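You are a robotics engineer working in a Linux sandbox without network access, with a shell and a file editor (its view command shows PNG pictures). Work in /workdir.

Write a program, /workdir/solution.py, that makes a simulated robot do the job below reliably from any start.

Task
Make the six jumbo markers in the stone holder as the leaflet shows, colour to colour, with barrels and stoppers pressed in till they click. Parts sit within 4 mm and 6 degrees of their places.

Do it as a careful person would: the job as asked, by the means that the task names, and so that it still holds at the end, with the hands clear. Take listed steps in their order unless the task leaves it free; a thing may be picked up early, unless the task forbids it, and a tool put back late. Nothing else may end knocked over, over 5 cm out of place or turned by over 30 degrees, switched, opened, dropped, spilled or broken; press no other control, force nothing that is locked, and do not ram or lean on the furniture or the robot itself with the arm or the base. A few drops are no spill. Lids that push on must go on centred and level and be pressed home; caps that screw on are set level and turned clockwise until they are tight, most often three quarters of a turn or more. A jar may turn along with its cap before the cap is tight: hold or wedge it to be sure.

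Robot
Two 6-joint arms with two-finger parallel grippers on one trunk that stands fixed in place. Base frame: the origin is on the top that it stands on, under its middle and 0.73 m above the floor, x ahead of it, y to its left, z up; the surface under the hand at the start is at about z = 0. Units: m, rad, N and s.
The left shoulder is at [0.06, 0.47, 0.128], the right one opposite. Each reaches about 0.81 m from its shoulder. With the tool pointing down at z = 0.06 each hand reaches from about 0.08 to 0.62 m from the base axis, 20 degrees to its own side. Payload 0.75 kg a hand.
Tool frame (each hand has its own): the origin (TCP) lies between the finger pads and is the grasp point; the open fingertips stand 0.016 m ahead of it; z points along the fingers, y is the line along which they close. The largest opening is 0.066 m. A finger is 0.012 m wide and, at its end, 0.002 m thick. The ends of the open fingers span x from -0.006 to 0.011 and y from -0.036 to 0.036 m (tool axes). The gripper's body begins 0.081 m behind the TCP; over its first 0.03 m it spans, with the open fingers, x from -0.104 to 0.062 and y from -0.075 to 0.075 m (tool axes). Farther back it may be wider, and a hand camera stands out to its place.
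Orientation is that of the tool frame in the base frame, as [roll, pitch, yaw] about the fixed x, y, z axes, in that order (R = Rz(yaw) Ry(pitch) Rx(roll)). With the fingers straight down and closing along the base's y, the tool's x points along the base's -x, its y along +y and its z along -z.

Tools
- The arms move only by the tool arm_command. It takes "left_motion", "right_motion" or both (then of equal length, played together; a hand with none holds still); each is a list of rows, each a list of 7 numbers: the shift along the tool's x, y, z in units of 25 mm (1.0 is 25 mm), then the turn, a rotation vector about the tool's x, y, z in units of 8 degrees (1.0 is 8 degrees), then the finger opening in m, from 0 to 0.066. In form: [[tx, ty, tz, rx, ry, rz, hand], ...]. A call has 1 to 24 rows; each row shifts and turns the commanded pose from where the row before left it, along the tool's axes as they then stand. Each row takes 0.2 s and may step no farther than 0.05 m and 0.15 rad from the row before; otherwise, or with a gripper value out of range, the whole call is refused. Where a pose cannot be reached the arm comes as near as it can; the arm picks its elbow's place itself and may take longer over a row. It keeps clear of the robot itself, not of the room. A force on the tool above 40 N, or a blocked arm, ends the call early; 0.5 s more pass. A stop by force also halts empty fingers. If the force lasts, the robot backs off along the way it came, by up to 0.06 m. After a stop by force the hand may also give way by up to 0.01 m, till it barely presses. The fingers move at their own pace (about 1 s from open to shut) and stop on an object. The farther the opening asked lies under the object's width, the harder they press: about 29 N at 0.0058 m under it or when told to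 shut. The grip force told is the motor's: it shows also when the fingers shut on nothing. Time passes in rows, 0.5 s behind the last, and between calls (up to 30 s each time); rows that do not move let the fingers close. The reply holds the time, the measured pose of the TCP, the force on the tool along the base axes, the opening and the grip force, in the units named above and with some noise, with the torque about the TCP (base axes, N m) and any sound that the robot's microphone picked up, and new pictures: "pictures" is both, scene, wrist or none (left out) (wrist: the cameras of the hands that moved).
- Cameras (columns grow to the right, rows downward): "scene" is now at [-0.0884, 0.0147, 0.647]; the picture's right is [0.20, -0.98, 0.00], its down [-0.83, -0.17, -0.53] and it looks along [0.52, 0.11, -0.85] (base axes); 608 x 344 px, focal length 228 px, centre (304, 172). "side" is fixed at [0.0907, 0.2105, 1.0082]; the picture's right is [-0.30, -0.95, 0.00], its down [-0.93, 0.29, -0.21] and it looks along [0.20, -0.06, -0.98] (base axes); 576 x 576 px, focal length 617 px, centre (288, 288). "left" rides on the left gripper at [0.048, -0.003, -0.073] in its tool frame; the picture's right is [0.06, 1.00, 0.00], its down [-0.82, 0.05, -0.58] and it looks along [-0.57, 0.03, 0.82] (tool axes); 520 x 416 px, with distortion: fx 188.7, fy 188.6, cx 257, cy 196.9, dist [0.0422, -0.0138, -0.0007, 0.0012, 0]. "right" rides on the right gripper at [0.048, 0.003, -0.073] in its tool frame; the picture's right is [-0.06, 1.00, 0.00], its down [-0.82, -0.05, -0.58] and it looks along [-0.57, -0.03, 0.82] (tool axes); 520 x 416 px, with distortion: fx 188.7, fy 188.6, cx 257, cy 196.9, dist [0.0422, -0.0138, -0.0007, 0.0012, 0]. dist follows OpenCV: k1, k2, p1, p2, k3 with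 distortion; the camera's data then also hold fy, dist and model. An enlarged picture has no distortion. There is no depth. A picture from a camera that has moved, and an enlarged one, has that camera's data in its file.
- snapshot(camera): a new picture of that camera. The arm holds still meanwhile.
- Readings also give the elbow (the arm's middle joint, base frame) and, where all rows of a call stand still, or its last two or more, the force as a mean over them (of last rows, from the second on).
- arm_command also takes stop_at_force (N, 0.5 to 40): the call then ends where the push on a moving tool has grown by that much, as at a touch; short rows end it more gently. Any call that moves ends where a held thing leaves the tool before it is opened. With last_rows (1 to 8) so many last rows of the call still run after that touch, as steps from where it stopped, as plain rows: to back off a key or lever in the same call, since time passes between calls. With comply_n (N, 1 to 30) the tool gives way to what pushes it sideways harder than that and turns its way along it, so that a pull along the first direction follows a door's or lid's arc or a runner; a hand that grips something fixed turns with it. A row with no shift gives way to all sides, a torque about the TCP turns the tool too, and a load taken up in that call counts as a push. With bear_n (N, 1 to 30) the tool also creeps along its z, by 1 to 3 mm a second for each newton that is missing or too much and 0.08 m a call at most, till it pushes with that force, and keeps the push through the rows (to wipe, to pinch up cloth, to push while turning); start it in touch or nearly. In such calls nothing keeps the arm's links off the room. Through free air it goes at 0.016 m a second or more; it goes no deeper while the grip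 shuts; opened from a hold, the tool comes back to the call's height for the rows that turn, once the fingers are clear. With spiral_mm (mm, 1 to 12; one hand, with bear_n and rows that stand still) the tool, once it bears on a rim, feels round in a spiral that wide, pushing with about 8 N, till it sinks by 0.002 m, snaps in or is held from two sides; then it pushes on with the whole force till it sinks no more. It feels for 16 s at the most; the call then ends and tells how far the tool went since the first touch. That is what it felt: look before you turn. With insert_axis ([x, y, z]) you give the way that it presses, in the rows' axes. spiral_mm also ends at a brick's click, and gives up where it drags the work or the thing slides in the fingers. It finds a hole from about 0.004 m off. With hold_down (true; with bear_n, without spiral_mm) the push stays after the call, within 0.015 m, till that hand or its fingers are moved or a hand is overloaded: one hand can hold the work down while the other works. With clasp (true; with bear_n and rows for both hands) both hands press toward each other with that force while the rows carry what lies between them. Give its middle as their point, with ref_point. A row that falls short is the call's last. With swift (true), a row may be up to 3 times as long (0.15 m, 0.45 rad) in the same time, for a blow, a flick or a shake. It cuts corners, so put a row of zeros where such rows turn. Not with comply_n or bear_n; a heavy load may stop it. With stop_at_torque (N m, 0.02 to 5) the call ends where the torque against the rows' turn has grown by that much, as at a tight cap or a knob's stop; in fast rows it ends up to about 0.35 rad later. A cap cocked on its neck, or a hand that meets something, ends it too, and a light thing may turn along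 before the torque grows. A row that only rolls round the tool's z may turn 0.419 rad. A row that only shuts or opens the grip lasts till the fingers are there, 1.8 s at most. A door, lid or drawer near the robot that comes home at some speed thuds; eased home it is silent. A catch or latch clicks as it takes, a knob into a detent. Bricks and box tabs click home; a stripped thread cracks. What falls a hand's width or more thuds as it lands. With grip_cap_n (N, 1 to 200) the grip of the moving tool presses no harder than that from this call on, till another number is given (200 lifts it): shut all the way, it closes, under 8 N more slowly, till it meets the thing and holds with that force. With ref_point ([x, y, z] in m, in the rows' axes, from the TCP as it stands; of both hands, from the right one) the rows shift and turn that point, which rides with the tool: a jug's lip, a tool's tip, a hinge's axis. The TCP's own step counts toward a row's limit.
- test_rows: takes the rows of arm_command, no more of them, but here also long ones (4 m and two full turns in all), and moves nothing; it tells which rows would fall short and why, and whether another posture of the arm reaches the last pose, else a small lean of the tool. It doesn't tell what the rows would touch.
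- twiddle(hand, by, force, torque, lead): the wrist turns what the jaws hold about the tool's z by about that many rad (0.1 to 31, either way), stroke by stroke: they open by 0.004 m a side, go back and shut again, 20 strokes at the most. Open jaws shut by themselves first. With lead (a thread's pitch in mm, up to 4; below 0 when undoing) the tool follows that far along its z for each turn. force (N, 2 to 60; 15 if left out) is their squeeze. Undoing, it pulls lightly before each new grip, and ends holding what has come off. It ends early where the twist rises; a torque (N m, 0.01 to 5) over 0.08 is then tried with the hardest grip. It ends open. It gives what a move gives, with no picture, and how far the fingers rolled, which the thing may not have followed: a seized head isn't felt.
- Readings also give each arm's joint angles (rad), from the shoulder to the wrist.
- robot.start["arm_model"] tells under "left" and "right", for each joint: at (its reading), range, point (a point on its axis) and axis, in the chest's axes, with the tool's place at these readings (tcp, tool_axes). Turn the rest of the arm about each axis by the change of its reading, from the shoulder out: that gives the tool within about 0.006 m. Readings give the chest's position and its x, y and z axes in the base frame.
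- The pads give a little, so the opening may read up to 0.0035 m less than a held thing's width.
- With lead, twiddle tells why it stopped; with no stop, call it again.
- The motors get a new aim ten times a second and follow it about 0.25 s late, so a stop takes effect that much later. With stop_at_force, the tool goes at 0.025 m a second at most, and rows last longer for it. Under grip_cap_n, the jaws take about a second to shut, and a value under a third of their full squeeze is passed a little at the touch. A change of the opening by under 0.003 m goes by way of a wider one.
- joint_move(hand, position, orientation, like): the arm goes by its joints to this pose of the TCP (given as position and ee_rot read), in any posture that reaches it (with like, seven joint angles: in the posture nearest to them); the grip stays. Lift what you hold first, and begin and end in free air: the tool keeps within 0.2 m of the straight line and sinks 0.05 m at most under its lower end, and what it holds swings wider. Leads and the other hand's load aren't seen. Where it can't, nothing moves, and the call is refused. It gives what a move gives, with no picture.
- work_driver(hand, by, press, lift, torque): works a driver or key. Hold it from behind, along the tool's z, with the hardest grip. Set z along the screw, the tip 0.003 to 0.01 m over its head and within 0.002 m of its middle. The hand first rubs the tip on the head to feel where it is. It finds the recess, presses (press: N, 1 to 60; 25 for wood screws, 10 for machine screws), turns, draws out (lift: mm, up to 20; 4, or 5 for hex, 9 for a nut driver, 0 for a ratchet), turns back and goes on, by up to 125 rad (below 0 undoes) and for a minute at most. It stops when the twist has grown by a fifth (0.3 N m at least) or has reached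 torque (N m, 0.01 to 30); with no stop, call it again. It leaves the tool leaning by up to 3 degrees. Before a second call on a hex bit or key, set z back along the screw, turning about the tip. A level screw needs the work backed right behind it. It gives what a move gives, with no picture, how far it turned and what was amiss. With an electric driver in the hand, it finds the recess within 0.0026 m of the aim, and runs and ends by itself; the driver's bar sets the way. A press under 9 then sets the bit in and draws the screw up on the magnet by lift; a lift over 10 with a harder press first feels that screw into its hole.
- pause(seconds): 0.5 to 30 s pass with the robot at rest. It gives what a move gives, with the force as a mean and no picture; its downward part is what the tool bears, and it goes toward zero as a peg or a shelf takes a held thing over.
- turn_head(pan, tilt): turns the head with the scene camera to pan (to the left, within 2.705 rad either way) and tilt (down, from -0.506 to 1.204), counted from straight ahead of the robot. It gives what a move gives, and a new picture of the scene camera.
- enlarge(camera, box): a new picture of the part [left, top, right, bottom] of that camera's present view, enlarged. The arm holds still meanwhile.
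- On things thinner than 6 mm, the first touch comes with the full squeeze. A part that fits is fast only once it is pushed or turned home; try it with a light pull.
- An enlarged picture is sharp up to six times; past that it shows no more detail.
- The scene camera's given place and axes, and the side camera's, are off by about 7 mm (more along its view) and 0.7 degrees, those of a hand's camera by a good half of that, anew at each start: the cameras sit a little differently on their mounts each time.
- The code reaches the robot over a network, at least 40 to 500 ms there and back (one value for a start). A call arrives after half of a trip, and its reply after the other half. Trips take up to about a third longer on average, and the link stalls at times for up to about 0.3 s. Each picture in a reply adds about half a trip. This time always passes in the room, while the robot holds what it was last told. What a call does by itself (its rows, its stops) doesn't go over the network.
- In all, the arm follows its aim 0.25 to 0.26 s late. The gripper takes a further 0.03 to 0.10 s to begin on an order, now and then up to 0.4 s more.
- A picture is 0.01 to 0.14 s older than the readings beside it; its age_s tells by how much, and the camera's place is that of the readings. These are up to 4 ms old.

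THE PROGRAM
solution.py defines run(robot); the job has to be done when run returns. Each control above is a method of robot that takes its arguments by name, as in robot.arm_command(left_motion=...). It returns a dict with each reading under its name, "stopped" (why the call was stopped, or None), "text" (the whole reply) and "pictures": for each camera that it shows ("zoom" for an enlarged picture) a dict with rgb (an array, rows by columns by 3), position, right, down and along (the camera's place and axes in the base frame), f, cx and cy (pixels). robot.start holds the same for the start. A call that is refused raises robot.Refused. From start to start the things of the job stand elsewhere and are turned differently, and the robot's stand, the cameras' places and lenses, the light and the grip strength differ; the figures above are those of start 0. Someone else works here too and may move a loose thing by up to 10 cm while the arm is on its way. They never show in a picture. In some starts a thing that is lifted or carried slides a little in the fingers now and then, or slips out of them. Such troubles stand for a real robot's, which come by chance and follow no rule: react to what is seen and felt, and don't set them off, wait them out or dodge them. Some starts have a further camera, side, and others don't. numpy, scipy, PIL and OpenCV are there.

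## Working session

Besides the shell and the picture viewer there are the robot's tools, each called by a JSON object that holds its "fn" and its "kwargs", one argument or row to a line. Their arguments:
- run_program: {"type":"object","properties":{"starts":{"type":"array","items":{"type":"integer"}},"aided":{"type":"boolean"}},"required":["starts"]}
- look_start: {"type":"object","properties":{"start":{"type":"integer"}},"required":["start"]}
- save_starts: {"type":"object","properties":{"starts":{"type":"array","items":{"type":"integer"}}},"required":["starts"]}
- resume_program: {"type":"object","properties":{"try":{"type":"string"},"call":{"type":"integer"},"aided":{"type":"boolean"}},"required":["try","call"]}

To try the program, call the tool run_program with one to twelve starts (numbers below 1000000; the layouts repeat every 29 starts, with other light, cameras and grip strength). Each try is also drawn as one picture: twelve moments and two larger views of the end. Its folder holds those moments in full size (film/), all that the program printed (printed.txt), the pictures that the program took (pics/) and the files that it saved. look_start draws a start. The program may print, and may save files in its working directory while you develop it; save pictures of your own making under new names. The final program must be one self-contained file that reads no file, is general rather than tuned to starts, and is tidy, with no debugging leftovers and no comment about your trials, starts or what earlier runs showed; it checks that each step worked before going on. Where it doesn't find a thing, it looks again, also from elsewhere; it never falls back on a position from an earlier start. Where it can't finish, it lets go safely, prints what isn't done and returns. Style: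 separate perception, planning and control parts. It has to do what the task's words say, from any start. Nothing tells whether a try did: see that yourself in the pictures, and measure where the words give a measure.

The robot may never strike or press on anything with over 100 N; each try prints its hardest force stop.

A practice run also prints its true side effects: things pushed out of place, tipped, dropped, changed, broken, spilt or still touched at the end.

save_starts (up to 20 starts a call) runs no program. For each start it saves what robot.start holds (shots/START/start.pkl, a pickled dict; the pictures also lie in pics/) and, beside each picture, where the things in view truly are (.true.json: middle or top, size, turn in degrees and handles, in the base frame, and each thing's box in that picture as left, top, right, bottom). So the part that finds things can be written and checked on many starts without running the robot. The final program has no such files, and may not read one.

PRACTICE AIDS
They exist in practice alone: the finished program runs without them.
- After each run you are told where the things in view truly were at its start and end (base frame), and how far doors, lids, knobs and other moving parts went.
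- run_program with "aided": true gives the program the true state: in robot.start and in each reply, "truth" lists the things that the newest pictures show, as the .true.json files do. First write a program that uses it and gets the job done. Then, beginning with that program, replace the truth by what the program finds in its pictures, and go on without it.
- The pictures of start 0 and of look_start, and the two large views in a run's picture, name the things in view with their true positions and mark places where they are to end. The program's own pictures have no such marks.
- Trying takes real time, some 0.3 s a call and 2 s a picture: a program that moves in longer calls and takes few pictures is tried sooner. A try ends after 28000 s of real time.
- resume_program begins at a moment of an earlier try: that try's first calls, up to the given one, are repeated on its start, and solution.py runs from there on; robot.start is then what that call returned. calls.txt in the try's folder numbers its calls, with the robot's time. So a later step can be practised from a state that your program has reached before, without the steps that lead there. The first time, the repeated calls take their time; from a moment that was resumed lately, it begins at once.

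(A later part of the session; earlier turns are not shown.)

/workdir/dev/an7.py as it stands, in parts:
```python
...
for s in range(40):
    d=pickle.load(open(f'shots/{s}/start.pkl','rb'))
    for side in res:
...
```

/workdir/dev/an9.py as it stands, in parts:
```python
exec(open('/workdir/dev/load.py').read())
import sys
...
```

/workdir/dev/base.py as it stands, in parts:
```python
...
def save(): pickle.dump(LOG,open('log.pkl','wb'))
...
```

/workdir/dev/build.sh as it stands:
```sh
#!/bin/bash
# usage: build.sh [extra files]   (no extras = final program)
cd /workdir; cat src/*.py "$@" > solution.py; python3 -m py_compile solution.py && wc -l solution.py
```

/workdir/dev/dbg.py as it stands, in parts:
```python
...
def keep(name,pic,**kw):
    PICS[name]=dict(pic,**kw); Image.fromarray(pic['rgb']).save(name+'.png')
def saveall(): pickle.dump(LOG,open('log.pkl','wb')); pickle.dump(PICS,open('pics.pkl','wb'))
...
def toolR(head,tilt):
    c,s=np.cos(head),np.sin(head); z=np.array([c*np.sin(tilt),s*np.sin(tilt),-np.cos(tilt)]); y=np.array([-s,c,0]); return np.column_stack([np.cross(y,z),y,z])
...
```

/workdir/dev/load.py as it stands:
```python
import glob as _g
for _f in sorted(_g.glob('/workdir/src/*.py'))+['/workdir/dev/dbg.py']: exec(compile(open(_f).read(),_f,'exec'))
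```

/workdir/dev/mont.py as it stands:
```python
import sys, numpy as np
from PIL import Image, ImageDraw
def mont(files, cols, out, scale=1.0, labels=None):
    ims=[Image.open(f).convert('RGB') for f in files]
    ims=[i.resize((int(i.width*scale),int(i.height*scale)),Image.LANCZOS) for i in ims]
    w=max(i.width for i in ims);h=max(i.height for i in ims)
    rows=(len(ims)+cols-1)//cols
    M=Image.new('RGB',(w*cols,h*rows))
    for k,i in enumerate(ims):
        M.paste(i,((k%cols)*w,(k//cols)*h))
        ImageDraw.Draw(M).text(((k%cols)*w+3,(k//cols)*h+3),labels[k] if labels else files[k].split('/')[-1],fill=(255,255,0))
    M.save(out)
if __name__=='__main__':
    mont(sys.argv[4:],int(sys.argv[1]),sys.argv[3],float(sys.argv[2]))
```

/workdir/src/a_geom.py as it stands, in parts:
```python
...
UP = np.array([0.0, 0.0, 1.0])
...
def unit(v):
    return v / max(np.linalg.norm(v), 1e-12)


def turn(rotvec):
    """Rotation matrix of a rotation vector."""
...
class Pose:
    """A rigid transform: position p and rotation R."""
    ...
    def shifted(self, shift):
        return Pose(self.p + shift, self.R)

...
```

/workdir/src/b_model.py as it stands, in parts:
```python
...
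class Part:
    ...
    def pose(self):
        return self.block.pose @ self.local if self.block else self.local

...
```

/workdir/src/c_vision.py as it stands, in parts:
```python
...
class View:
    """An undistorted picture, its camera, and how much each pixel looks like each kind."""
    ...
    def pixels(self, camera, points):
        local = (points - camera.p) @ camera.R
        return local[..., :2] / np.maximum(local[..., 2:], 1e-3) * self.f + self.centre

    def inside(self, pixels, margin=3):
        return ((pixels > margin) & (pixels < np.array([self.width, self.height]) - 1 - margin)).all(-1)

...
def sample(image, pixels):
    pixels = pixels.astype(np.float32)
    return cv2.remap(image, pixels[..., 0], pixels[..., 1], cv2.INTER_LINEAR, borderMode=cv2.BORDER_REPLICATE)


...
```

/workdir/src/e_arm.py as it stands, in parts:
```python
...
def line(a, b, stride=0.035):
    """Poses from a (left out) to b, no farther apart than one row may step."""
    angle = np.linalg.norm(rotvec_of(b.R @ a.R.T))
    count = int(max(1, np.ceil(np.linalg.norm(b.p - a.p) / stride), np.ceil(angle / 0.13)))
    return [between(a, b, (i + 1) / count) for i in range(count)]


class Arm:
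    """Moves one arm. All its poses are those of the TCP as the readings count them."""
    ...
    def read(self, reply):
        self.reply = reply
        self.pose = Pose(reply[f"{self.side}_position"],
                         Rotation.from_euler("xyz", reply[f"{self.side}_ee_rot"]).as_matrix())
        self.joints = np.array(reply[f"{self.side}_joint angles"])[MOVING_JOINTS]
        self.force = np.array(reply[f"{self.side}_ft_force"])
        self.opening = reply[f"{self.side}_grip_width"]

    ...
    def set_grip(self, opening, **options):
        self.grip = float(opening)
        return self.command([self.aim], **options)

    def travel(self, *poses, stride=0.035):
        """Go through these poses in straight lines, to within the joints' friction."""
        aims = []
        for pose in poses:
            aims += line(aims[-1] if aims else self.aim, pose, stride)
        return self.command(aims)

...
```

```bash
cd /workdir/runs/010_start0; grep -v '^   \[' printed.txt | cut -c1-150 | head -80; ls *.png | tr '\n' ' '; python3 ../../dev/mont.py 4 0.9 ../../dev/m1.png l05_heldb.png l11_heldc.png l14_dropped.png l18_helds.png l21_done.png scb.png scc.png scs.png
```

```text
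mount [ 50.22   1.75 -77.28] 1.0
look l02_pick 380 0.74 dp [-0.32  0.34  0.02] dR [-0.47 -0.83  0.97] stated [ 47.29  -2.64 -71.93]
look l03_pick 391 0.7 dp [-0.31  0.22  0.24] dR [-0.49 -0.86  0.97] stated [ 46.91  -2.68 -72.08]
  own fit [ 0.7  -0.23 -0.71] [0. 0. 1.] 0.9398907103825137
  grasp miss [ 0.42 -0.01 -0.36]
  expect [-4.59 -0.13 -3.82] [-19.    -0.71]
  held [-3.87 -0.04 -4.63] axis [-16.81  -0.32] 164 0.9
look l04_place 304 0.97 dp [-0.96  0.26  1.96] dR [-1.18 -0.55  0.39] stated [ 47.16  -2.07 -71.51]
  held [-3.75 -0.03 -4.8 ] axis [-16.73  -0.2 ] 169 0.92
look l06_place 311 0.93 dp [-0.54  0.12  2.21] dR [-1.28 -0.42  0.44] stated [ 46.89  -1.94 -72.16]
  tip miss [-0.42 -0.55  7.75]
  tip miss [0.45 0.35 2.04]
  tip [-0.52 -0.55 -1.45]
  tip [ 0.28 -1.45 -5.35]
  tip [ 0.29 -0.65 -9.85]
  tip [  1.67  -1.   -13.64]
  tip [  1.46  -1.21 -17.93]
  tip [  2.42  -2.08 -20.42]
  tip [  2.97  -2.1  -24.79]
  tip [  2.02  -1.6  -28.88]
  held [-2.54  0.35 -6.95] axis [-21.26  -0.47] 104 0.57
look l07_in 278 0.95 dp [-0.94 -0.15  2.32] dR [-1.29 -0.51  0.41] stated [ 47.27  -2.24 -72.26]
  tip [ -4.77   8.36 -27.11]
look l08_pick 412 0.75 dp [-0.98  0.12  3.23] dR [-1.35 -0.19  0.36] stated [ 47.79  -2.02 -71.75]
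look l09_pick 368 0.74 dp [-0.99 -0.51  5.1 ] dR [-0.58  0.05  0.33] stated [ 47.7   -1.85 -72.25]
  own fit [-0.95  1.65  1.45] [-0.01  0.01  1.  ] 0.5866666666666667
  grasp miss [ 0.28 -0.17  0.04]
  expect [-9.98  0.48 -1.95] [-35.84  -0.31]
  held [-5.87  0.35 -4.42] axis [-30.7    0.27] 109 0.69
look l10_place 217 0.97 dp [-1.71 -0.94  3.9 ] dR [-0.77 -0.48  0.48] stated [ 47.44  -1.87 -72.09]
  held [-5.71  0.39 -4.56] axis [-30.    0.4] 98 0.63
look l12_place 289 0.96 dp [-2.04 -0.18  4.38] dR [-0.76 -0.64  0.49] stated [ 47.8   -2.2  -72.21]
  tip miss [0.85 0.06 8.81]
  tip miss [-0.15 -0.57  2.32]
  tip [-0.4  -0.23 -2.98]
  tip [ 0.15 -0.77 -8.18]
  tip [  0.15  -0.37 -13.38]
  tip [  0.1   -0.24 -18.58]
  tip [ -0.09  -0.13 -23.68]
  tip [ -0.05  -0.4  -28.58]
  tip [  0.3   -0.61 -33.59]
  tip [  0.    -0.21 -38.59]
  tip [  0.    -0.21 -43.09]
  tip [  0.1   -0.11 -48.79]
  held [-6.09 -1.24 -5.24] axis [-38.35  -3.14] 59 0.36
look l13_in 343 0.79 dp [-2.1   0.76  1.38] dR [-1.65 -0.99  0.27] stated [ 47.56  -2.02 -72.04]
  tip [ -4.89  11.06 -50.44]
  TRUTH [([0.286, 0.17, 0.087], 1)]
look l15_pick 57 0.68 dp [-2.38  2.18  4.58] dR [-1.65 -0.99  0.27] stated [ 48.01  -1.78 -72.01]
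look l16_pick 69 0.77 dp [-2.53  2.3   4.43] dR [-1.64 -0.99  0.27] stated [ 47.73  -1.63 -71.87]
  own fit [ 0.06 -0.07 -0.2 ] [-0.01  0.02  1.  ] 0.6931818181818182
  grasp miss [-1.15 -0.15  0.76]
  expect [-3.15  1.09  7.36] [-27.68   0.63]
  held [-2.19  0.07  6.69] axis [-23.1   -0.07] 71 0.77
look l17_place 355 0.83 dp [-2.22  1.3   1.24] dR [-1.7  -0.94  0.18] stated [ 47.33  -2.08 -72.09]
  held [-1.81  0.17  5.4 ] axis [-26.75   1.04] 50 0.56
look l19_place 392 0.84 dp [-2.03  1.21  1.33] dR [-1.67 -1.08  0.29] stated [ 47.53  -2.07 -72.28]
  tip miss [-0.94  1.29  8.63]
  tip miss [-0.06 -0.22  1.93]
  tip [-0.36 -0.22 -0.47]
  tip [ 0.31 -0.03 -2.87]
  tip [ 0.66 -0.6  -6.17]
  tip [ 0.71 -0.33 -8.87]
  tip [  0.97  -1.06 -10.16]
  held [ 3.67  1.25 -1.57] axis [-26.7   10.31] 32 0.36
look l20_in 363 0.82 dp [-1.78  0.21  2.02] dR [-1.33 -0.88  0.38] stated [ 47.22  -2.06 -71.93]
  tip [-5.17  3.09 -5.09]
d_l02_pick.png d_l03_pick.png d_l04_place.png d_l06_place.png d_l07_in.png d_l08_pick.png d_l09_pick.png d_l10_place.png d_l12_place.png d_l13_in.png d_l15_pick.png d_l16_pick.png d_l17_place.png d_l19_place.png d_l20_in.png film.png l01_cal.png l02_pick.png l03_pick.png l04_place.png l05_heldb.png l06_place.png l07_in.png l08_pick.png l09_pick.png l10_place.png l11_heldc.png l12_place.png l13_in.png l14_dropped.png l15_pick.png l16_pick.png l17_place.png l18_helds.png l19_place.png l20_in.png l21_done.png sc_done.png scb.png scc.png scs.png sd_core.png 
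```

View /workdir/dev/m1.png

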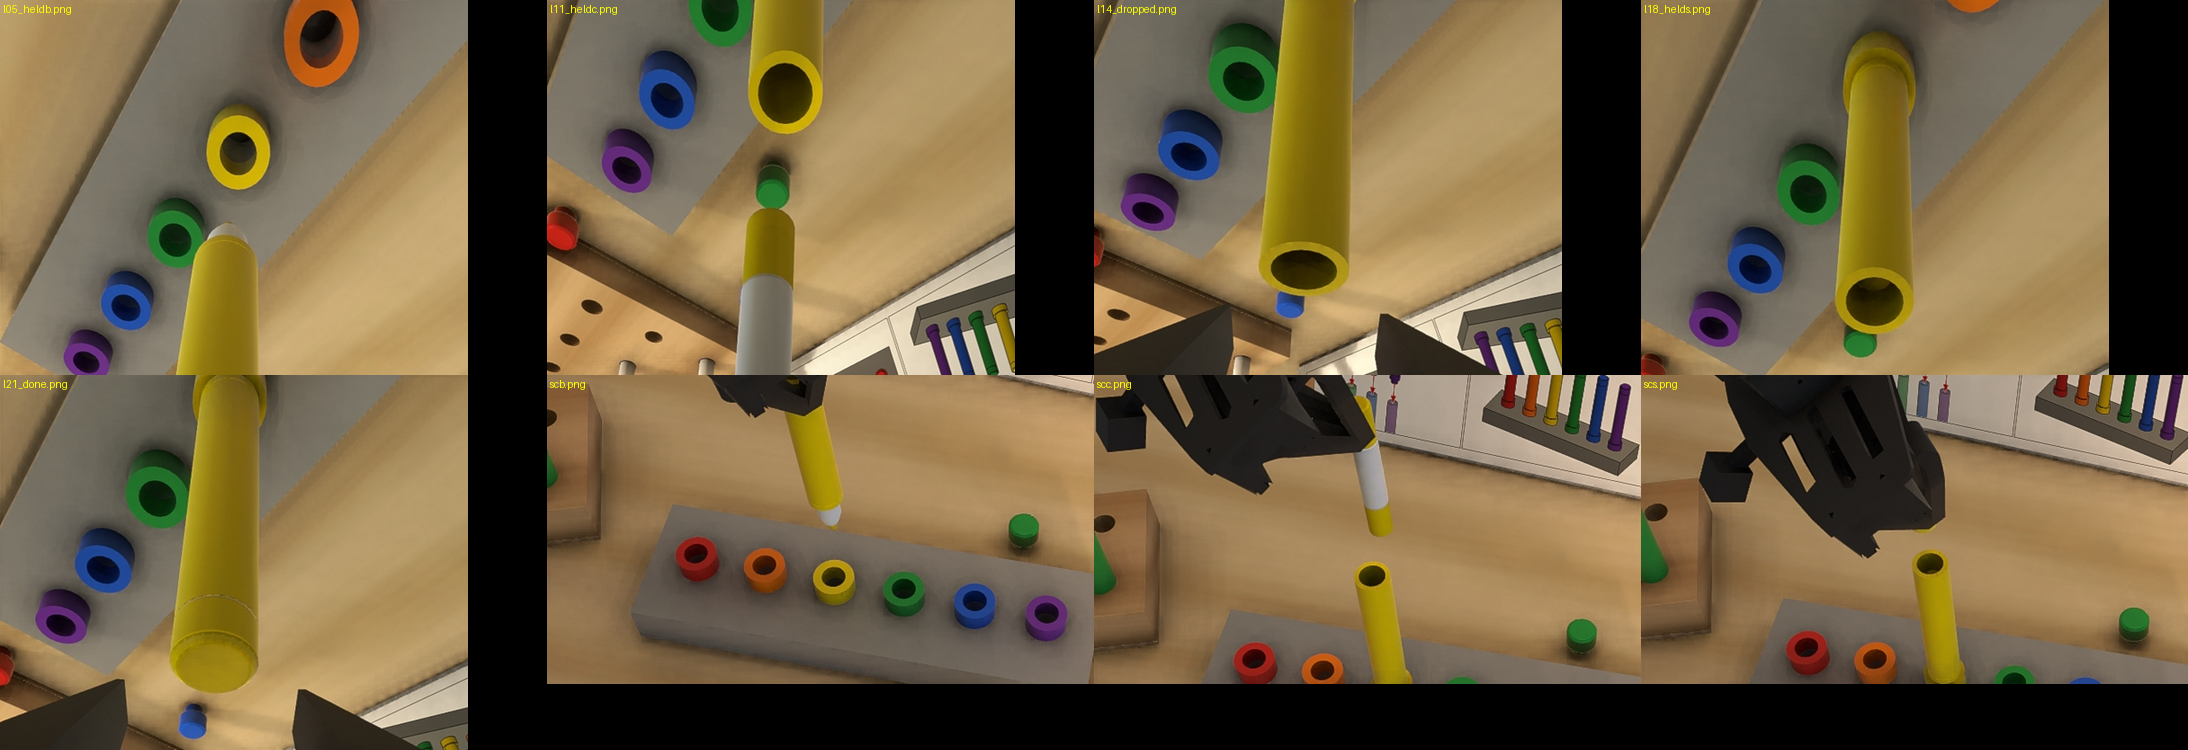

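```bash
cd /workdir/runs/010_start0; python3 ../../dev/mont.py 3 0.62 ../../dev/m1.png d_l08_pick.png d_l09_pick.png d_l12_place.png d_l16_pick.png d_l17_place.png d_l19_place.png; grep -n -B1 -A8 'l08_pick' printed.txt | cut -c1-170; cat calls.txt | head -5
```

```text
68-   [l t=56.2 n=12 p=[360.4 -74.5 135.3] e=[0.07 0.65 6.72] f=[ 0.3 -2.   2.1] w=30.3 gf=0.1]  
69:look l08_pick 412 0.75 dp [-0.98  0.12  3.23] dR [-1.35 -0.19  0.36] stated [ 47.79  -2.02 -71.75]
70-   [l t=59.1 n=1 p=[360.8 -75.1 118.6] e=[0.49 0.5  6.31] f=[ 0.8 -0.6  3.1] w=30.3 gf=0.1]  
71-   [l t=59.9 n=1 p=[361.  -75.9 110.9] e=[ 0.91 -0.14  5.72] f=[-0.2 -1.3  2.4] w=30.3 gf=0.0]  
72-   [l t=60.6 n=1 p=[361.1 -76.1 108.8] e=[ 1.33 -0.58  6.49] f=[ 0.8 -0.5  2.7] w=30.3 gf=0.0]  
73-   [l t=61.4 n=1 p=[360.6 -74.9 104.8] e=[1.49 0.   4.49] f=[ 1.  -0.9  2.9] w=30.3 gf=0.1]  
74-look l09_pick 368 0.74 dp [-0.99 -0.51  5.1 ] dR [-0.58  0.05  0.33] stated [ 47.7   -1.85 -72.25]
75-  own fit [-0.95  1.65  1.45] [-0.01  0.01  1.  ] 0.5866666666666667
76-   [l t=64.1 n=1 p=[359.9 -73.8  93.6] e=[ 1.86 -0.52  6.23] f=[ 1.1 -0.5  2.5] w=30.3 gf=0.0]  
77-   [l t=64.9 n=1 p=[359.3 -72.6  85.9] e=[1.51 0.33 5.3 ] f=[ 0.2 -1.1  2.3] w=30.3 gf=0.0]  
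1 0.4 s enlarge
2 3.6 s arm_command
3 6.6 s arm_command
4 6.7 s enlarge
5 9.1 s arm_command
```

View /workdir/dev/m1.png

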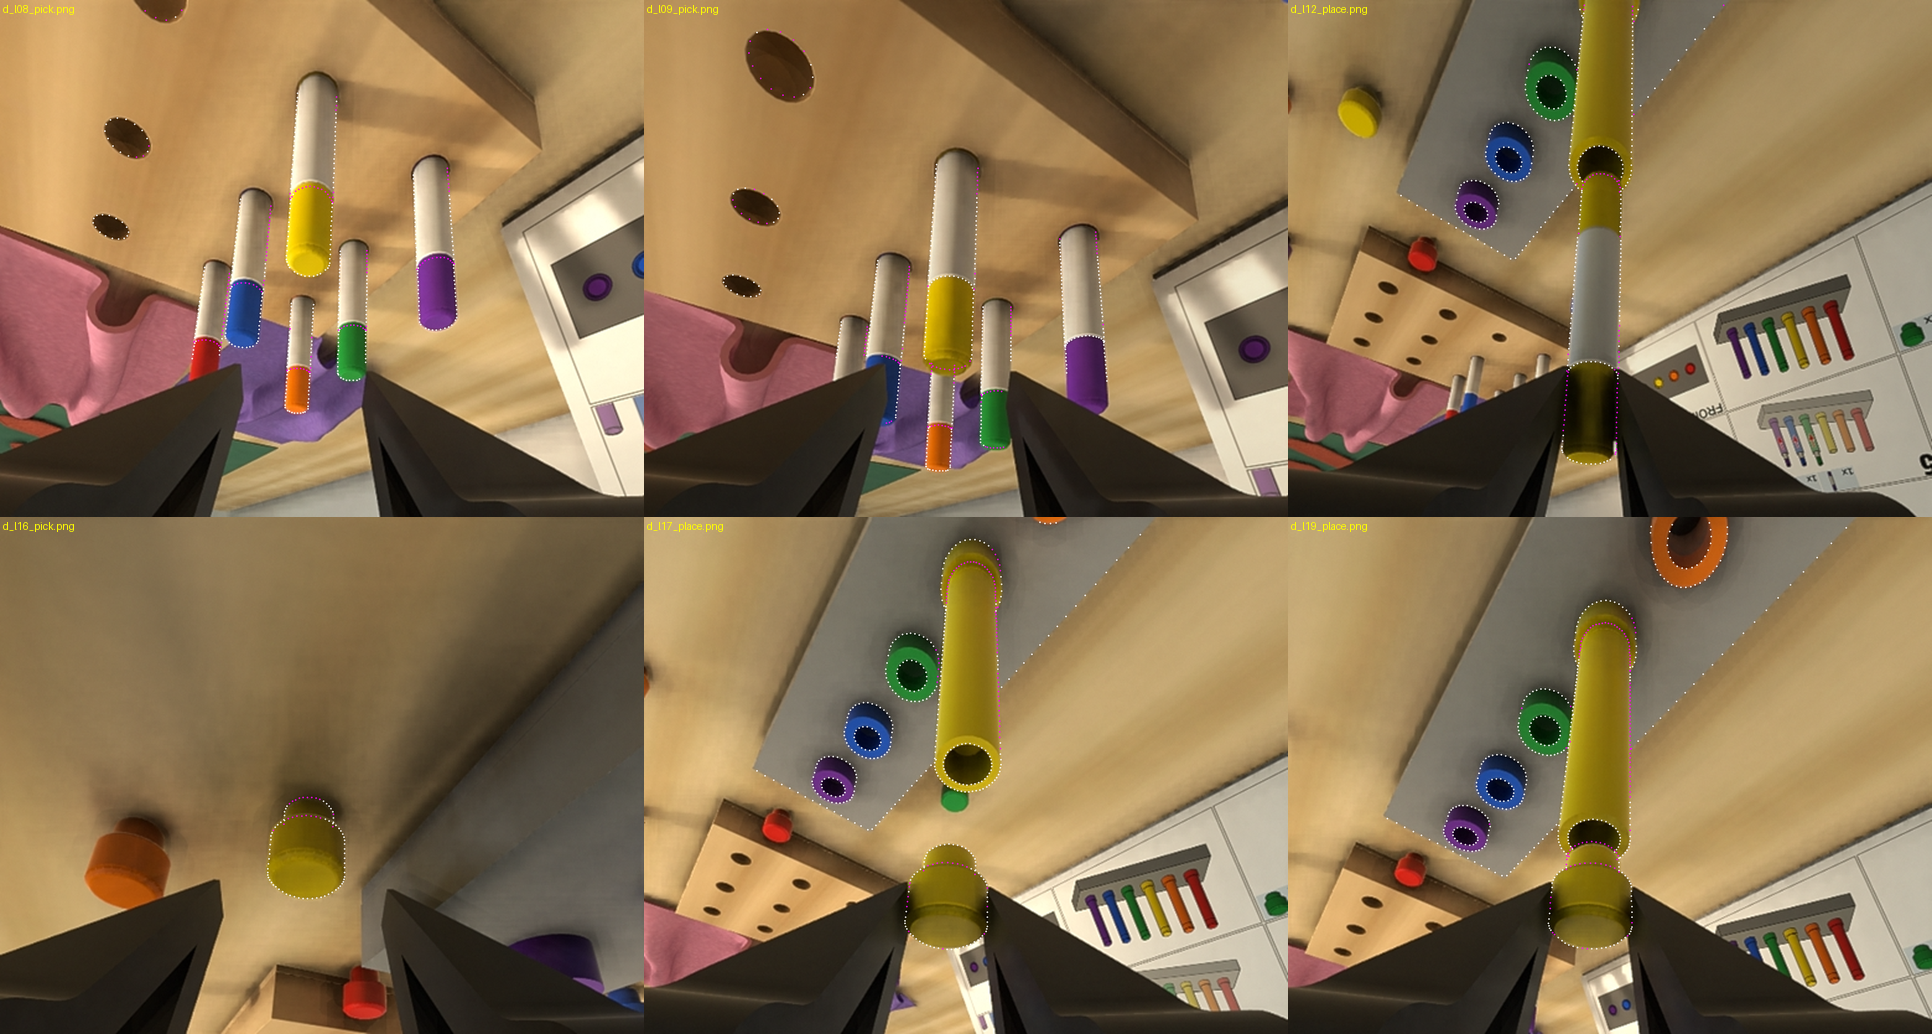

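```bash
cd /workdir
cat > dev/x2.py <<'EOF'
def run(robot):
    VERB[0]=0; L=Arm(robot,'left'); Rr=Arm(robot,'right'); Rr.travel(Pose((0.28,-0.4,0.25),Rr.aim.R))
    v=View(robot.start['pictures']['scene']); P=np.array([0.25,0.0,0.3]); d=unit(P+[0,0.1,0]-v.stated.p)
    z=unit(np.array([0,-1.,0])-d*(d@[0,-1,0])); 
    def shot(n):
        u=v.pixels(v.stated,L.pose((0,0,-0.1))); k=2.2; hw,hh=304/k,172/k
        keep(n,robot.enlarge(camera='scene',box=[float(x) for x in (u[0]-hw,u[1]-hh,u[0]+hw,u[1]+hh)])['pictures']['zoom'],p=L.pose.p,R=L.pose.R,w=L.opening)
    R1=np.column_stack([d,np.cross(z,d),z]); L.travel(Pose((0.3,0.1,0.3),L.aim.R),Pose(P,toolR(-1.2,1.2)),Pose(P,R1)); shot('g1')
    L.set_grip(0.03); shot('g2')
    for s,n in ((1,'g3'),(-1,'g4')):
        L.travel(Pose(P,R1),Pose(P,R1@turn(UP*s*np.pi/2))); shot(n)
    print(robot.start['arm_model']['left']['range'])
    print(robot.test_rows(left_motion=[[0,0,20,0,0,0,0.03]])['text'])
    L.travel(Pose(P,R1)); VERB[0]=1
    L.travel(Pose(P+z*0.4,R1)); print(L.reply['text']); L.travel(L.aim.shifted(-z*0.1)); print(L.reply['text'])
    saveall()
EOF
dev/build.sh dev/dbg.py dev/x2.py
```

```text
689 solution.py
```

{"fn": "run_program", "kwargs": {
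  "starts": [0],
  "aided": true
}}

```text
start 0: the program ran to its end; ended at 26 s after 14 calls; force stops 0; side effects: none; picture: runs/011_start0/film.png
truly, at the start (base frame, m): stone marker holder middle [0.286, 0.15, 0.02], turned -90.0 degrees; red ink core middle [0.362, -0.176, 0.047], turned -90.0 degrees; orange ink core middle [0.41, -0.176, 0.047], turned -90.0 degrees; yellow ink core middle [0.362, -0.08, 0.047], turned -90.0 degrees; green ink core middle [0.41, -0.128, 0.047], turned -90.0 degrees; blue ink core middle [0.362, -0.128, 0.047], turned -90.0 degrees; purple ink core middle [0.41, -0.08, 0.047], turned -90.0 degrees; red marker barrel middle [0.353, 0.429, 0.071], turned -70.0 degrees; red end stopper middle [0.277, -0.04, 0.011], turned -147.0 degrees; orange marker barrel middle [0.292, 0.458, 0.071], turned -70.0 degrees; orange end stopper middle [0.178, 0.013, 0.011], turned -59.0 degrees; yellow marker barrel middle [0.369, 0.384, 0.071], turned -70.0 degrees; yellow end stopper middle [0.218, 0.039, 0.011], turned -107.0 degrees; green marker barrel middle [0.324, 0.367, 0.071], turned -70.0 degrees; green end stopper middle [0.358, 0.07, 0.011], turned -52.0 degrees; blue marker barrel middle [0.337, 0.474, 0.071], turned -70.0 degrees
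truly, at the end (base frame, m): stone marker holder middle [0.286, 0.15, 0.02], turned -90.0 degrees; red ink core middle [0.362, -0.176, 0.047], turned -90.0 degrees; orange ink core middle [0.41, -0.176, 0.047], turned -90.0 degrees; yellow ink core middle [0.362, -0.08, 0.047], turned -90.0 degrees; green ink core middle [0.41, -0.128, 0.047], turned -90.0 degrees; blue ink core middle [0.362, -0.128, 0.047], turned -90.0 degrees; purple ink core middle [0.41, -0.08, 0.047], turned -90.0 degrees; red marker barrel middle [0.353, 0.429, 0.071], turned -70.0 degrees; red end stopper middle [0.277, -0.04, 0.011], turned -147.0 degrees; orange marker barrel middle [0.292, 0.458, 0.071], turned -70.0 degrees; orange end stopper middle [0.178, 0.013, 0.011], turned -59.0 degrees; yellow marker barrel middle [0.369, 0.384, 0.071], turned -70.0 degrees; yellow end stopper middle [0.218, 0.039, 0.011], turned -107.0 degrees; green marker barrel middle [0.324, 0.367, 0.071], turned -70.0 degrees; green end stopper middle [0.358, 0.07, 0.011], turned -52.0 degrees; blue marker barrel middle [0.337, 0.474, 0.071], turned -70.0 degrees
[[-3.05433, 3.05433], [-1.81514, 1.22173], [0.0, 0.0], [0.03491, 3.10669], [-3.05433, 3.05433], [-1.8326, 2.19911], [-3.05433, 3.05433]]
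left hand would fall short: row 1 (row 1: the arm is stretched; short by 0.225 m and 0.0 rad; no clear posture reaches the last pose from here)
   [l t=24.2 n=12 p=[ 284.7 -273.3  262.7] e=[-13.7  120.65  12.34] f=[-3.4  4.   1.9] w=30.0 gf=0.0]   left hand out of reach, approached as far as the arm can: row 9 (row 9: the arm is stretched; short by 0.022 m and 0.0 rad)
time: 24.2
left_position: [0.2847, -0.2733, 0.2627]
left_ee_rot: [-1.819, 0.951, 3.054]
left_ft_force: [-3.4, 4.0, 1.9]
left_torque: [-0.13, 0.01, 0.09]
left_grip_width: 0.03
left_gripper_force: 0.0
left_joint angles: [1.216, 1.066, 0.0, 0.267, 0.571, 0.449, 0.045]
left_elbow: [0.1607, 0.1967, 0.223]
left hand out of reach, approached as far as the arm can: row 9 (row 9: the arm is stretched; short by 0.022 m and 0.0 rad)
right_position: [0.2789, -0.3998, 0.2485]
right_ee_rot: [3.14, -0.011, -3.138]
right_ft_force: [2.0, 0.3, 0.2]
right_torque: [-0.01, -0.07, 0.0]
right_grip_width: 0.0661
right_gripper_force: 0.0
right_joint angles: [0.305, -0.417, 0.0, 1.916, 0.005, 1.655, 0.302]
right_elbow: [-0.0038, -0.4912, 0.4272]
left joints allow a turn about the tool's z of: [3.142, -2.967]
chest position: [-0.0, 0.0, 0.1279]
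chest axes: [[1.0, 0.0, 0.0], [0.0, 1.0, 0.0], [0.0, 0.0, 1.0]]
head pan, tilt: [0.202, 1.014]
   [l t=25.5 n=3 p=[ 275.8 -179.2  263.5] e=[-10.5  116.26   0.73] f=[ 3.3 -7.8 -1.8] w=30.0 gf=0.0]  
time: 25.5
left_position: [0.2758, -0.1792, 0.2635]
left_ee_rot: [-1.84, 0.948, 3.04]
left_ft_force: [3.3, -7.8, -1.8]
left_torque: [0.08, -0.06, 0.17]
left_grip_width: 0.03
left_gripper_force: 0.0
left_joint angles: [1.169, 0.515, 0.0, 1.276, 1.768, 0.286, -1.215]
left_elbow: [0.137, 0.2851, 0.3608]
right_position: [0.2789, -0.3998, 0.2485]
right_ee_rot: [3.14, -0.011, -3.138]
right_ft_force: [1.2, 0.1, -0.7]
right_torque: [0.01, -0.04, -0.01]
right_grip_width: 0.0661
right_gripper_force: 0.1
right_joint angles: [0.305, -0.417, 0.0, 1.916, 0.005, 1.655, 0.302]
right_elbow: [-0.0038, -0.4912, 0.4272]
left joints allow a turn about the tool's z of: [1.745, -4.189]
chest position: [-0.0, 0.0, 0.1279]
chest axes: [[1.0, 0.0, 0.0], [0.0, 1.0, 0.0], [0.0, 0.0, 1.0]]
head pan, tilt: [0.202, 1.014]
```

```bash
cd /workdir; cat > dev/an1.py <<'EOF'
exec(open('dev/load.py').read())
P=pickle.load(open('runs/011_start0/pics.pkl','rb'))
for n in ('g1','g2','g3','g4'):
    p=P[n]; v=View(p); T=Pose(p['p'],p['R']); k=1.7
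    im=cv2.resize((255*(v.rgb/255)**0.55).astype(np.uint8),None,fx=k,fy=k,interpolation=cv2.INTER_CUBIC)
    ax=1 if n in('g1','g2') else 0
    def px(a,z):
        q=np.array([0,0,z],float); q[ax]=a; return tuple(((v.pixels(v.stated,T(q))+.5)*k).astype(int))
    for z in np.arange(-0.26,0.021,0.02):
        for a in np.arange(-0.12,0.121,0.02): cv2.circle(im,px(a,z),2,(255,0,0) if abs(a)>1e-6 and abs(z)>1e-6 else (0,255,0),-1)
        cv2.putText(im,'%d'%round(z*1000),px(0.002,z),0,0.35,(255,255,0))
    for a in np.arange(-0.12,0.121,0.02): cv2.putText(im,'%s%d'%('xy'[ax],round(a*1000)),px(a,0.025),0,0.4,(0,0,255))
    Image.fromarray(im).save(f'dev/{n}.png')
EOF
python3 dev/an1.py; python3 dev/mont.py 2 1 dev/m1.png dev/g1.png dev/g2.png dev/g3.png dev/g4.png
```

```text
(no output)
```

View /workdir/dev/m1.png

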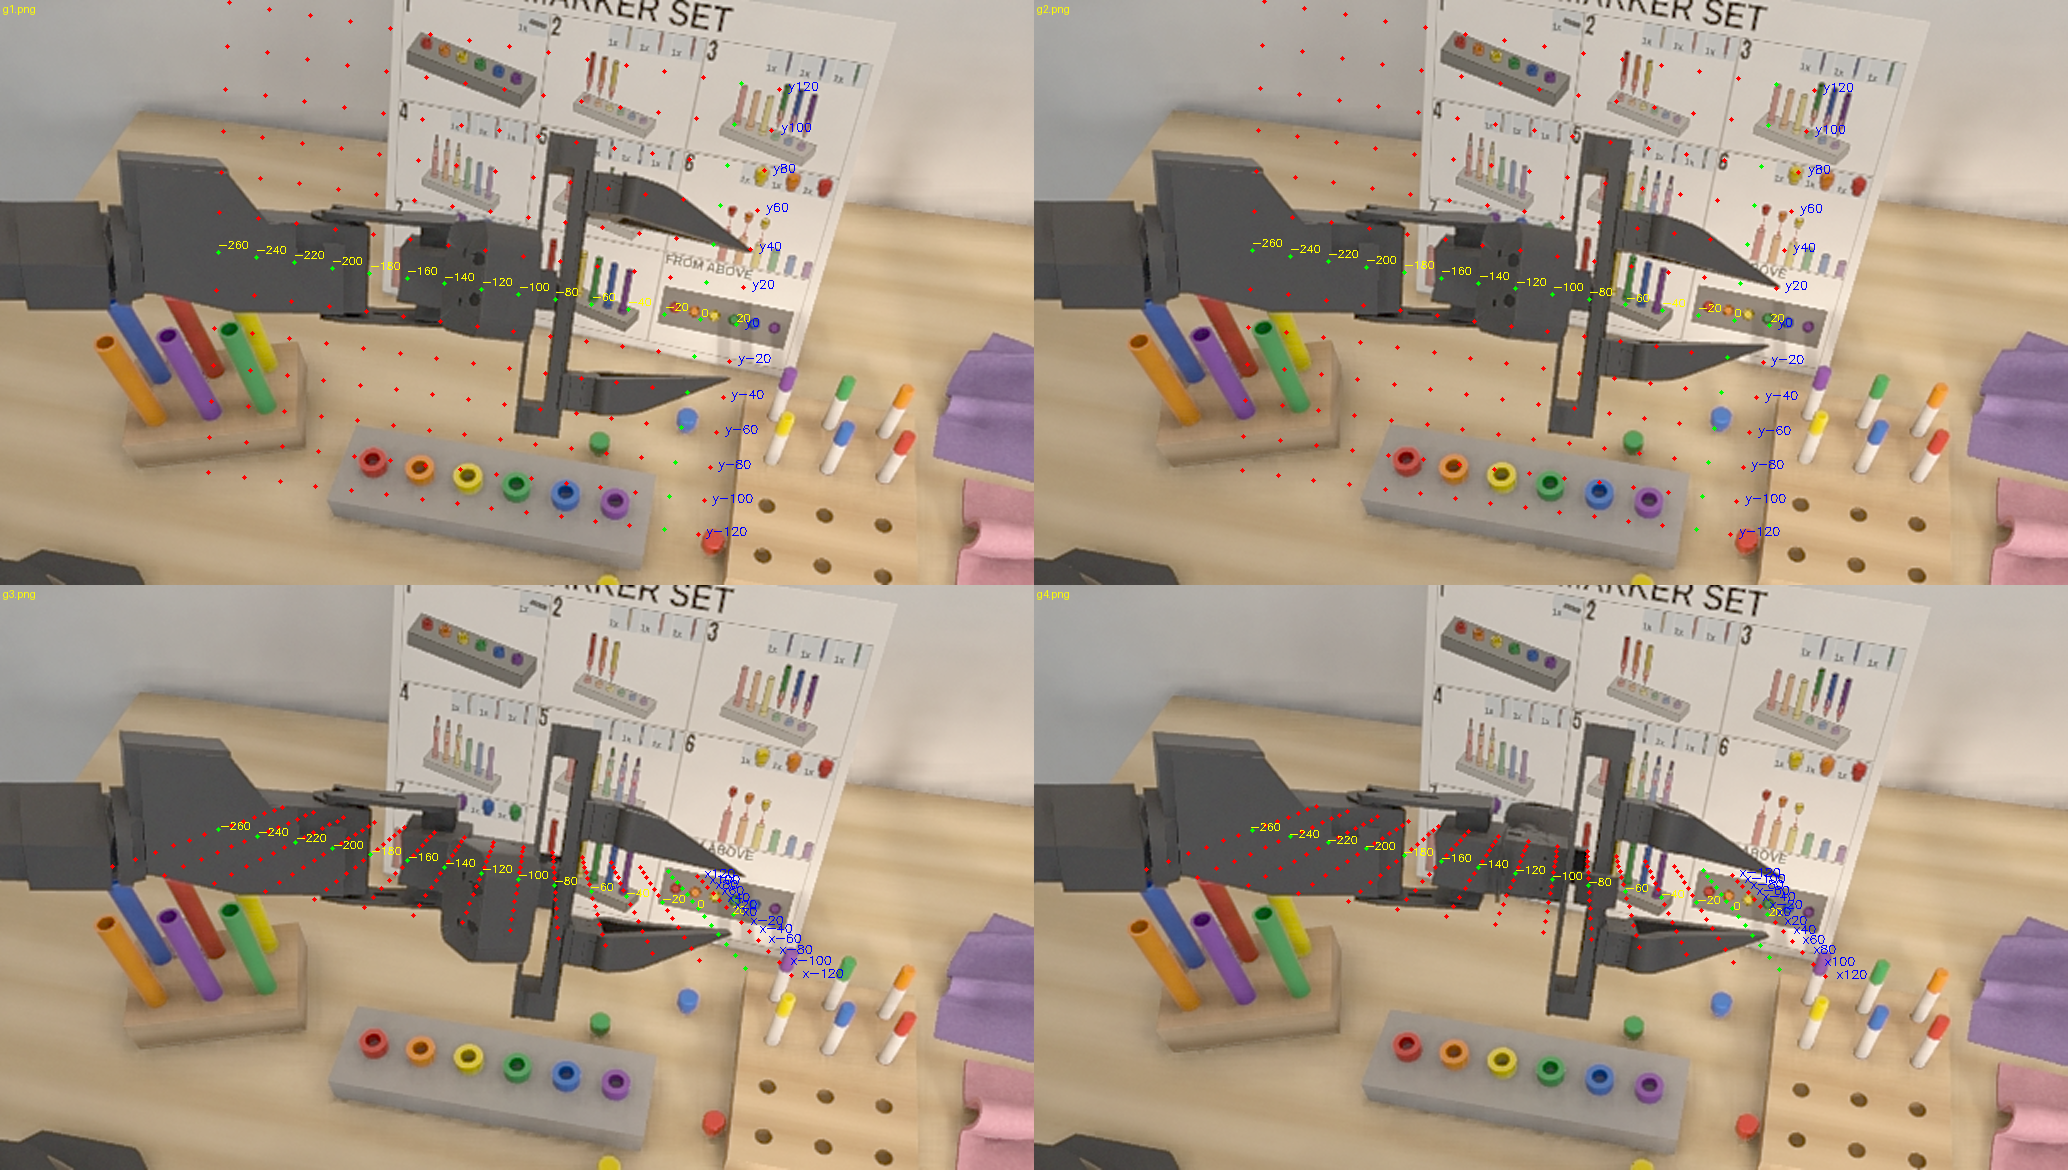

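```bash
cd /workdir; sed -i "s/for s,n in ((1,'g3'),(-1,'g4')):/for s,n in ((-1,'g3'),):/; /arm_model/d; /test_rows/d; /VERB\[0\]=1/d; /z\*0.4/d" dev/x2.py; dev/build.sh dev/dbg.py dev/x2.py
```

```text
685 solution.py
```

{"fn": "run_program", "kwargs": {
  "starts": [0],
  "aided": true
}}

```text
start 0: the program ran to its end; ended at 13 s after 7 calls; force stops 0; side effects: none; picture: runs/012_start0/film.png
truly, at the start (base frame, m): stone marker holder middle [0.286, 0.15, 0.02], turned -90.0 degrees; red ink core middle [0.362, -0.176, 0.047], turned -90.0 degrees; orange ink core middle [0.41, -0.176, 0.047], turned -90.0 degrees; yellow ink core middle [0.362, -0.08, 0.047], turned -90.0 degrees; green ink core middle [0.41, -0.128, 0.047], turned -90.0 degrees; blue ink core middle [0.362, -0.128, 0.047], turned -90.0 degrees; purple ink core middle [0.41, -0.08, 0.047], turned -90.0 degrees; red marker barrel middle [0.353, 0.429, 0.071], turned -70.0 degrees; red end stopper middle [0.277, -0.04, 0.011], turned -147.0 degrees; orange marker barrel middle [0.292, 0.458, 0.071], turned -70.0 degrees; orange end stopper middle [0.178, 0.013, 0.011], turned -59.0 degrees; yellow marker barrel middle [0.369, 0.384, 0.071], turned -70.0 degrees; yellow end stopper middle [0.218, 0.039, 0.011], turned -107.0 degrees; green marker barrel middle [0.324, 0.367, 0.071], turned -70.0 degrees; green end stopper middle [0.358, 0.07, 0.011], turned -52.0 degrees; blue marker barrel middle [0.337, 0.474, 0.071], turned -70.0 degrees
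truly, at the end (base frame, m): stone marker holder middle [0.286, 0.15, 0.02], turned -90.0 degrees; red ink core middle [0.362, -0.176, 0.047], turned -90.0 degrees; orange ink core middle [0.41, -0.176, 0.047], turned -90.0 degrees; yellow ink core middle [0.362, -0.08, 0.047], turned -90.0 degrees; green ink core middle [0.41, -0.128, 0.047], turned -90.0 degrees; blue ink core middle [0.362, -0.128, 0.047], turned -90.0 degrees; purple ink core middle [0.41, -0.08, 0.047], turned -90.0 degrees; red marker barrel middle [0.353, 0.429, 0.071], turned -70.0 degrees; red end stopper middle [0.277, -0.04, 0.011], turned -147.0 degrees; orange marker barrel middle [0.292, 0.458, 0.071], turned -70.0 degrees; orange end stopper middle [0.178, 0.013, 0.011], turned -59.0 degrees; yellow marker barrel middle [0.369, 0.384, 0.071], turned -70.0 degrees; yellow end stopper middle [0.218, 0.039, 0.011], turned -107.0 degrees; green marker barrel middle [0.324, 0.367, 0.071], turned -70.0 degrees; green end stopper middle [0.358, 0.07, 0.011], turned -52.0 degrees; blue marker barrel middle [0.337, 0.474, 0.071], turned -70.0 degrees
```

```bash
cd /workdir; sed -i "s/011_start0/012_start0/; s/for n in ('g1','g2','g3','g4')/for n in ('g3',)/; s/k=1.7/k=2.5/" dev/an1.py; python3 dev/an1.py
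```

```text
(no output)
```

View /workdir/dev/g3.png

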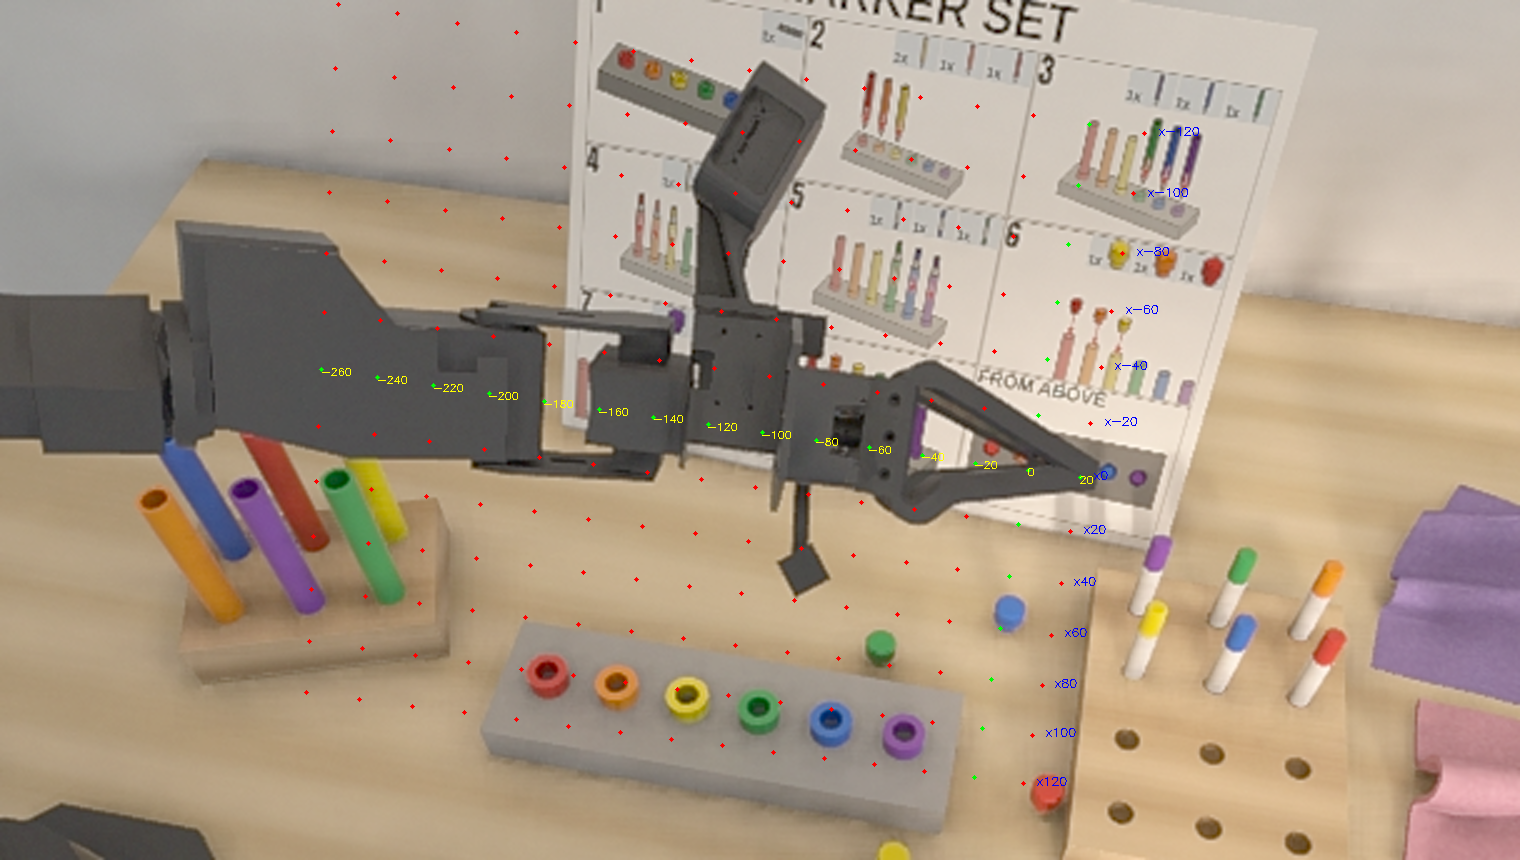

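```bash
cd /workdir
cat > dev/an1.py <<'EOF'
exec(open('dev/load.py').read())
ims=[]
for s in range(29):
    st=pickle.load(open(f'shots/{s}/start.pkl','rb')); v=View(st['pictures']['side'])
    X,Y=np.meshgrid(np.arange(0.7,-0.05,-0.003),np.arange(0.55,-0.45,-0.003),indexing='ij')
    u=v.pixels(v.stated,np.stack([X,Y,0*X],-1)); im=sample(v.rgb,u); im[~v.inside(u,0)]=0; im=im.astype(np.uint8).copy()
    for x in (0.5,): cv2.line(im,(0,int((0.7-x)/0.003)),(400,int((0.7-x)/0.003)),(255,0,0),1)
    cv2.putText(im,str(s),(3,15),0,0.5,(255,255,0)); ims.append(im)
ims.append(ims[0]*0)
Image.fromarray(np.vstack([np.hstack(ims[i*6:i*6+6]) for i in range(5)])).save('dev/m1.png')
m=st['arm_model']['left']; print({k:np.array(x).round(3).tolist() for k,x in m.items()})
EOF
python3 dev/an1.py
```

```text
Traceback (most recent call last):
  File "/workdir/dev/an1.py", line 11, in <module>
    m=st['arm_model']['left']; print({k:np.array(x).round(3).tolist() for k,x in m.items()})
                                        ~~~~~~~~~~~~~~~~~^^^
numpy._core._exceptions._UFuncOutputCastingError: Cannot cast ufunc 'multiply' output from dtype('float64') to dtype('bool') with casting rule 'same_kind'
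```

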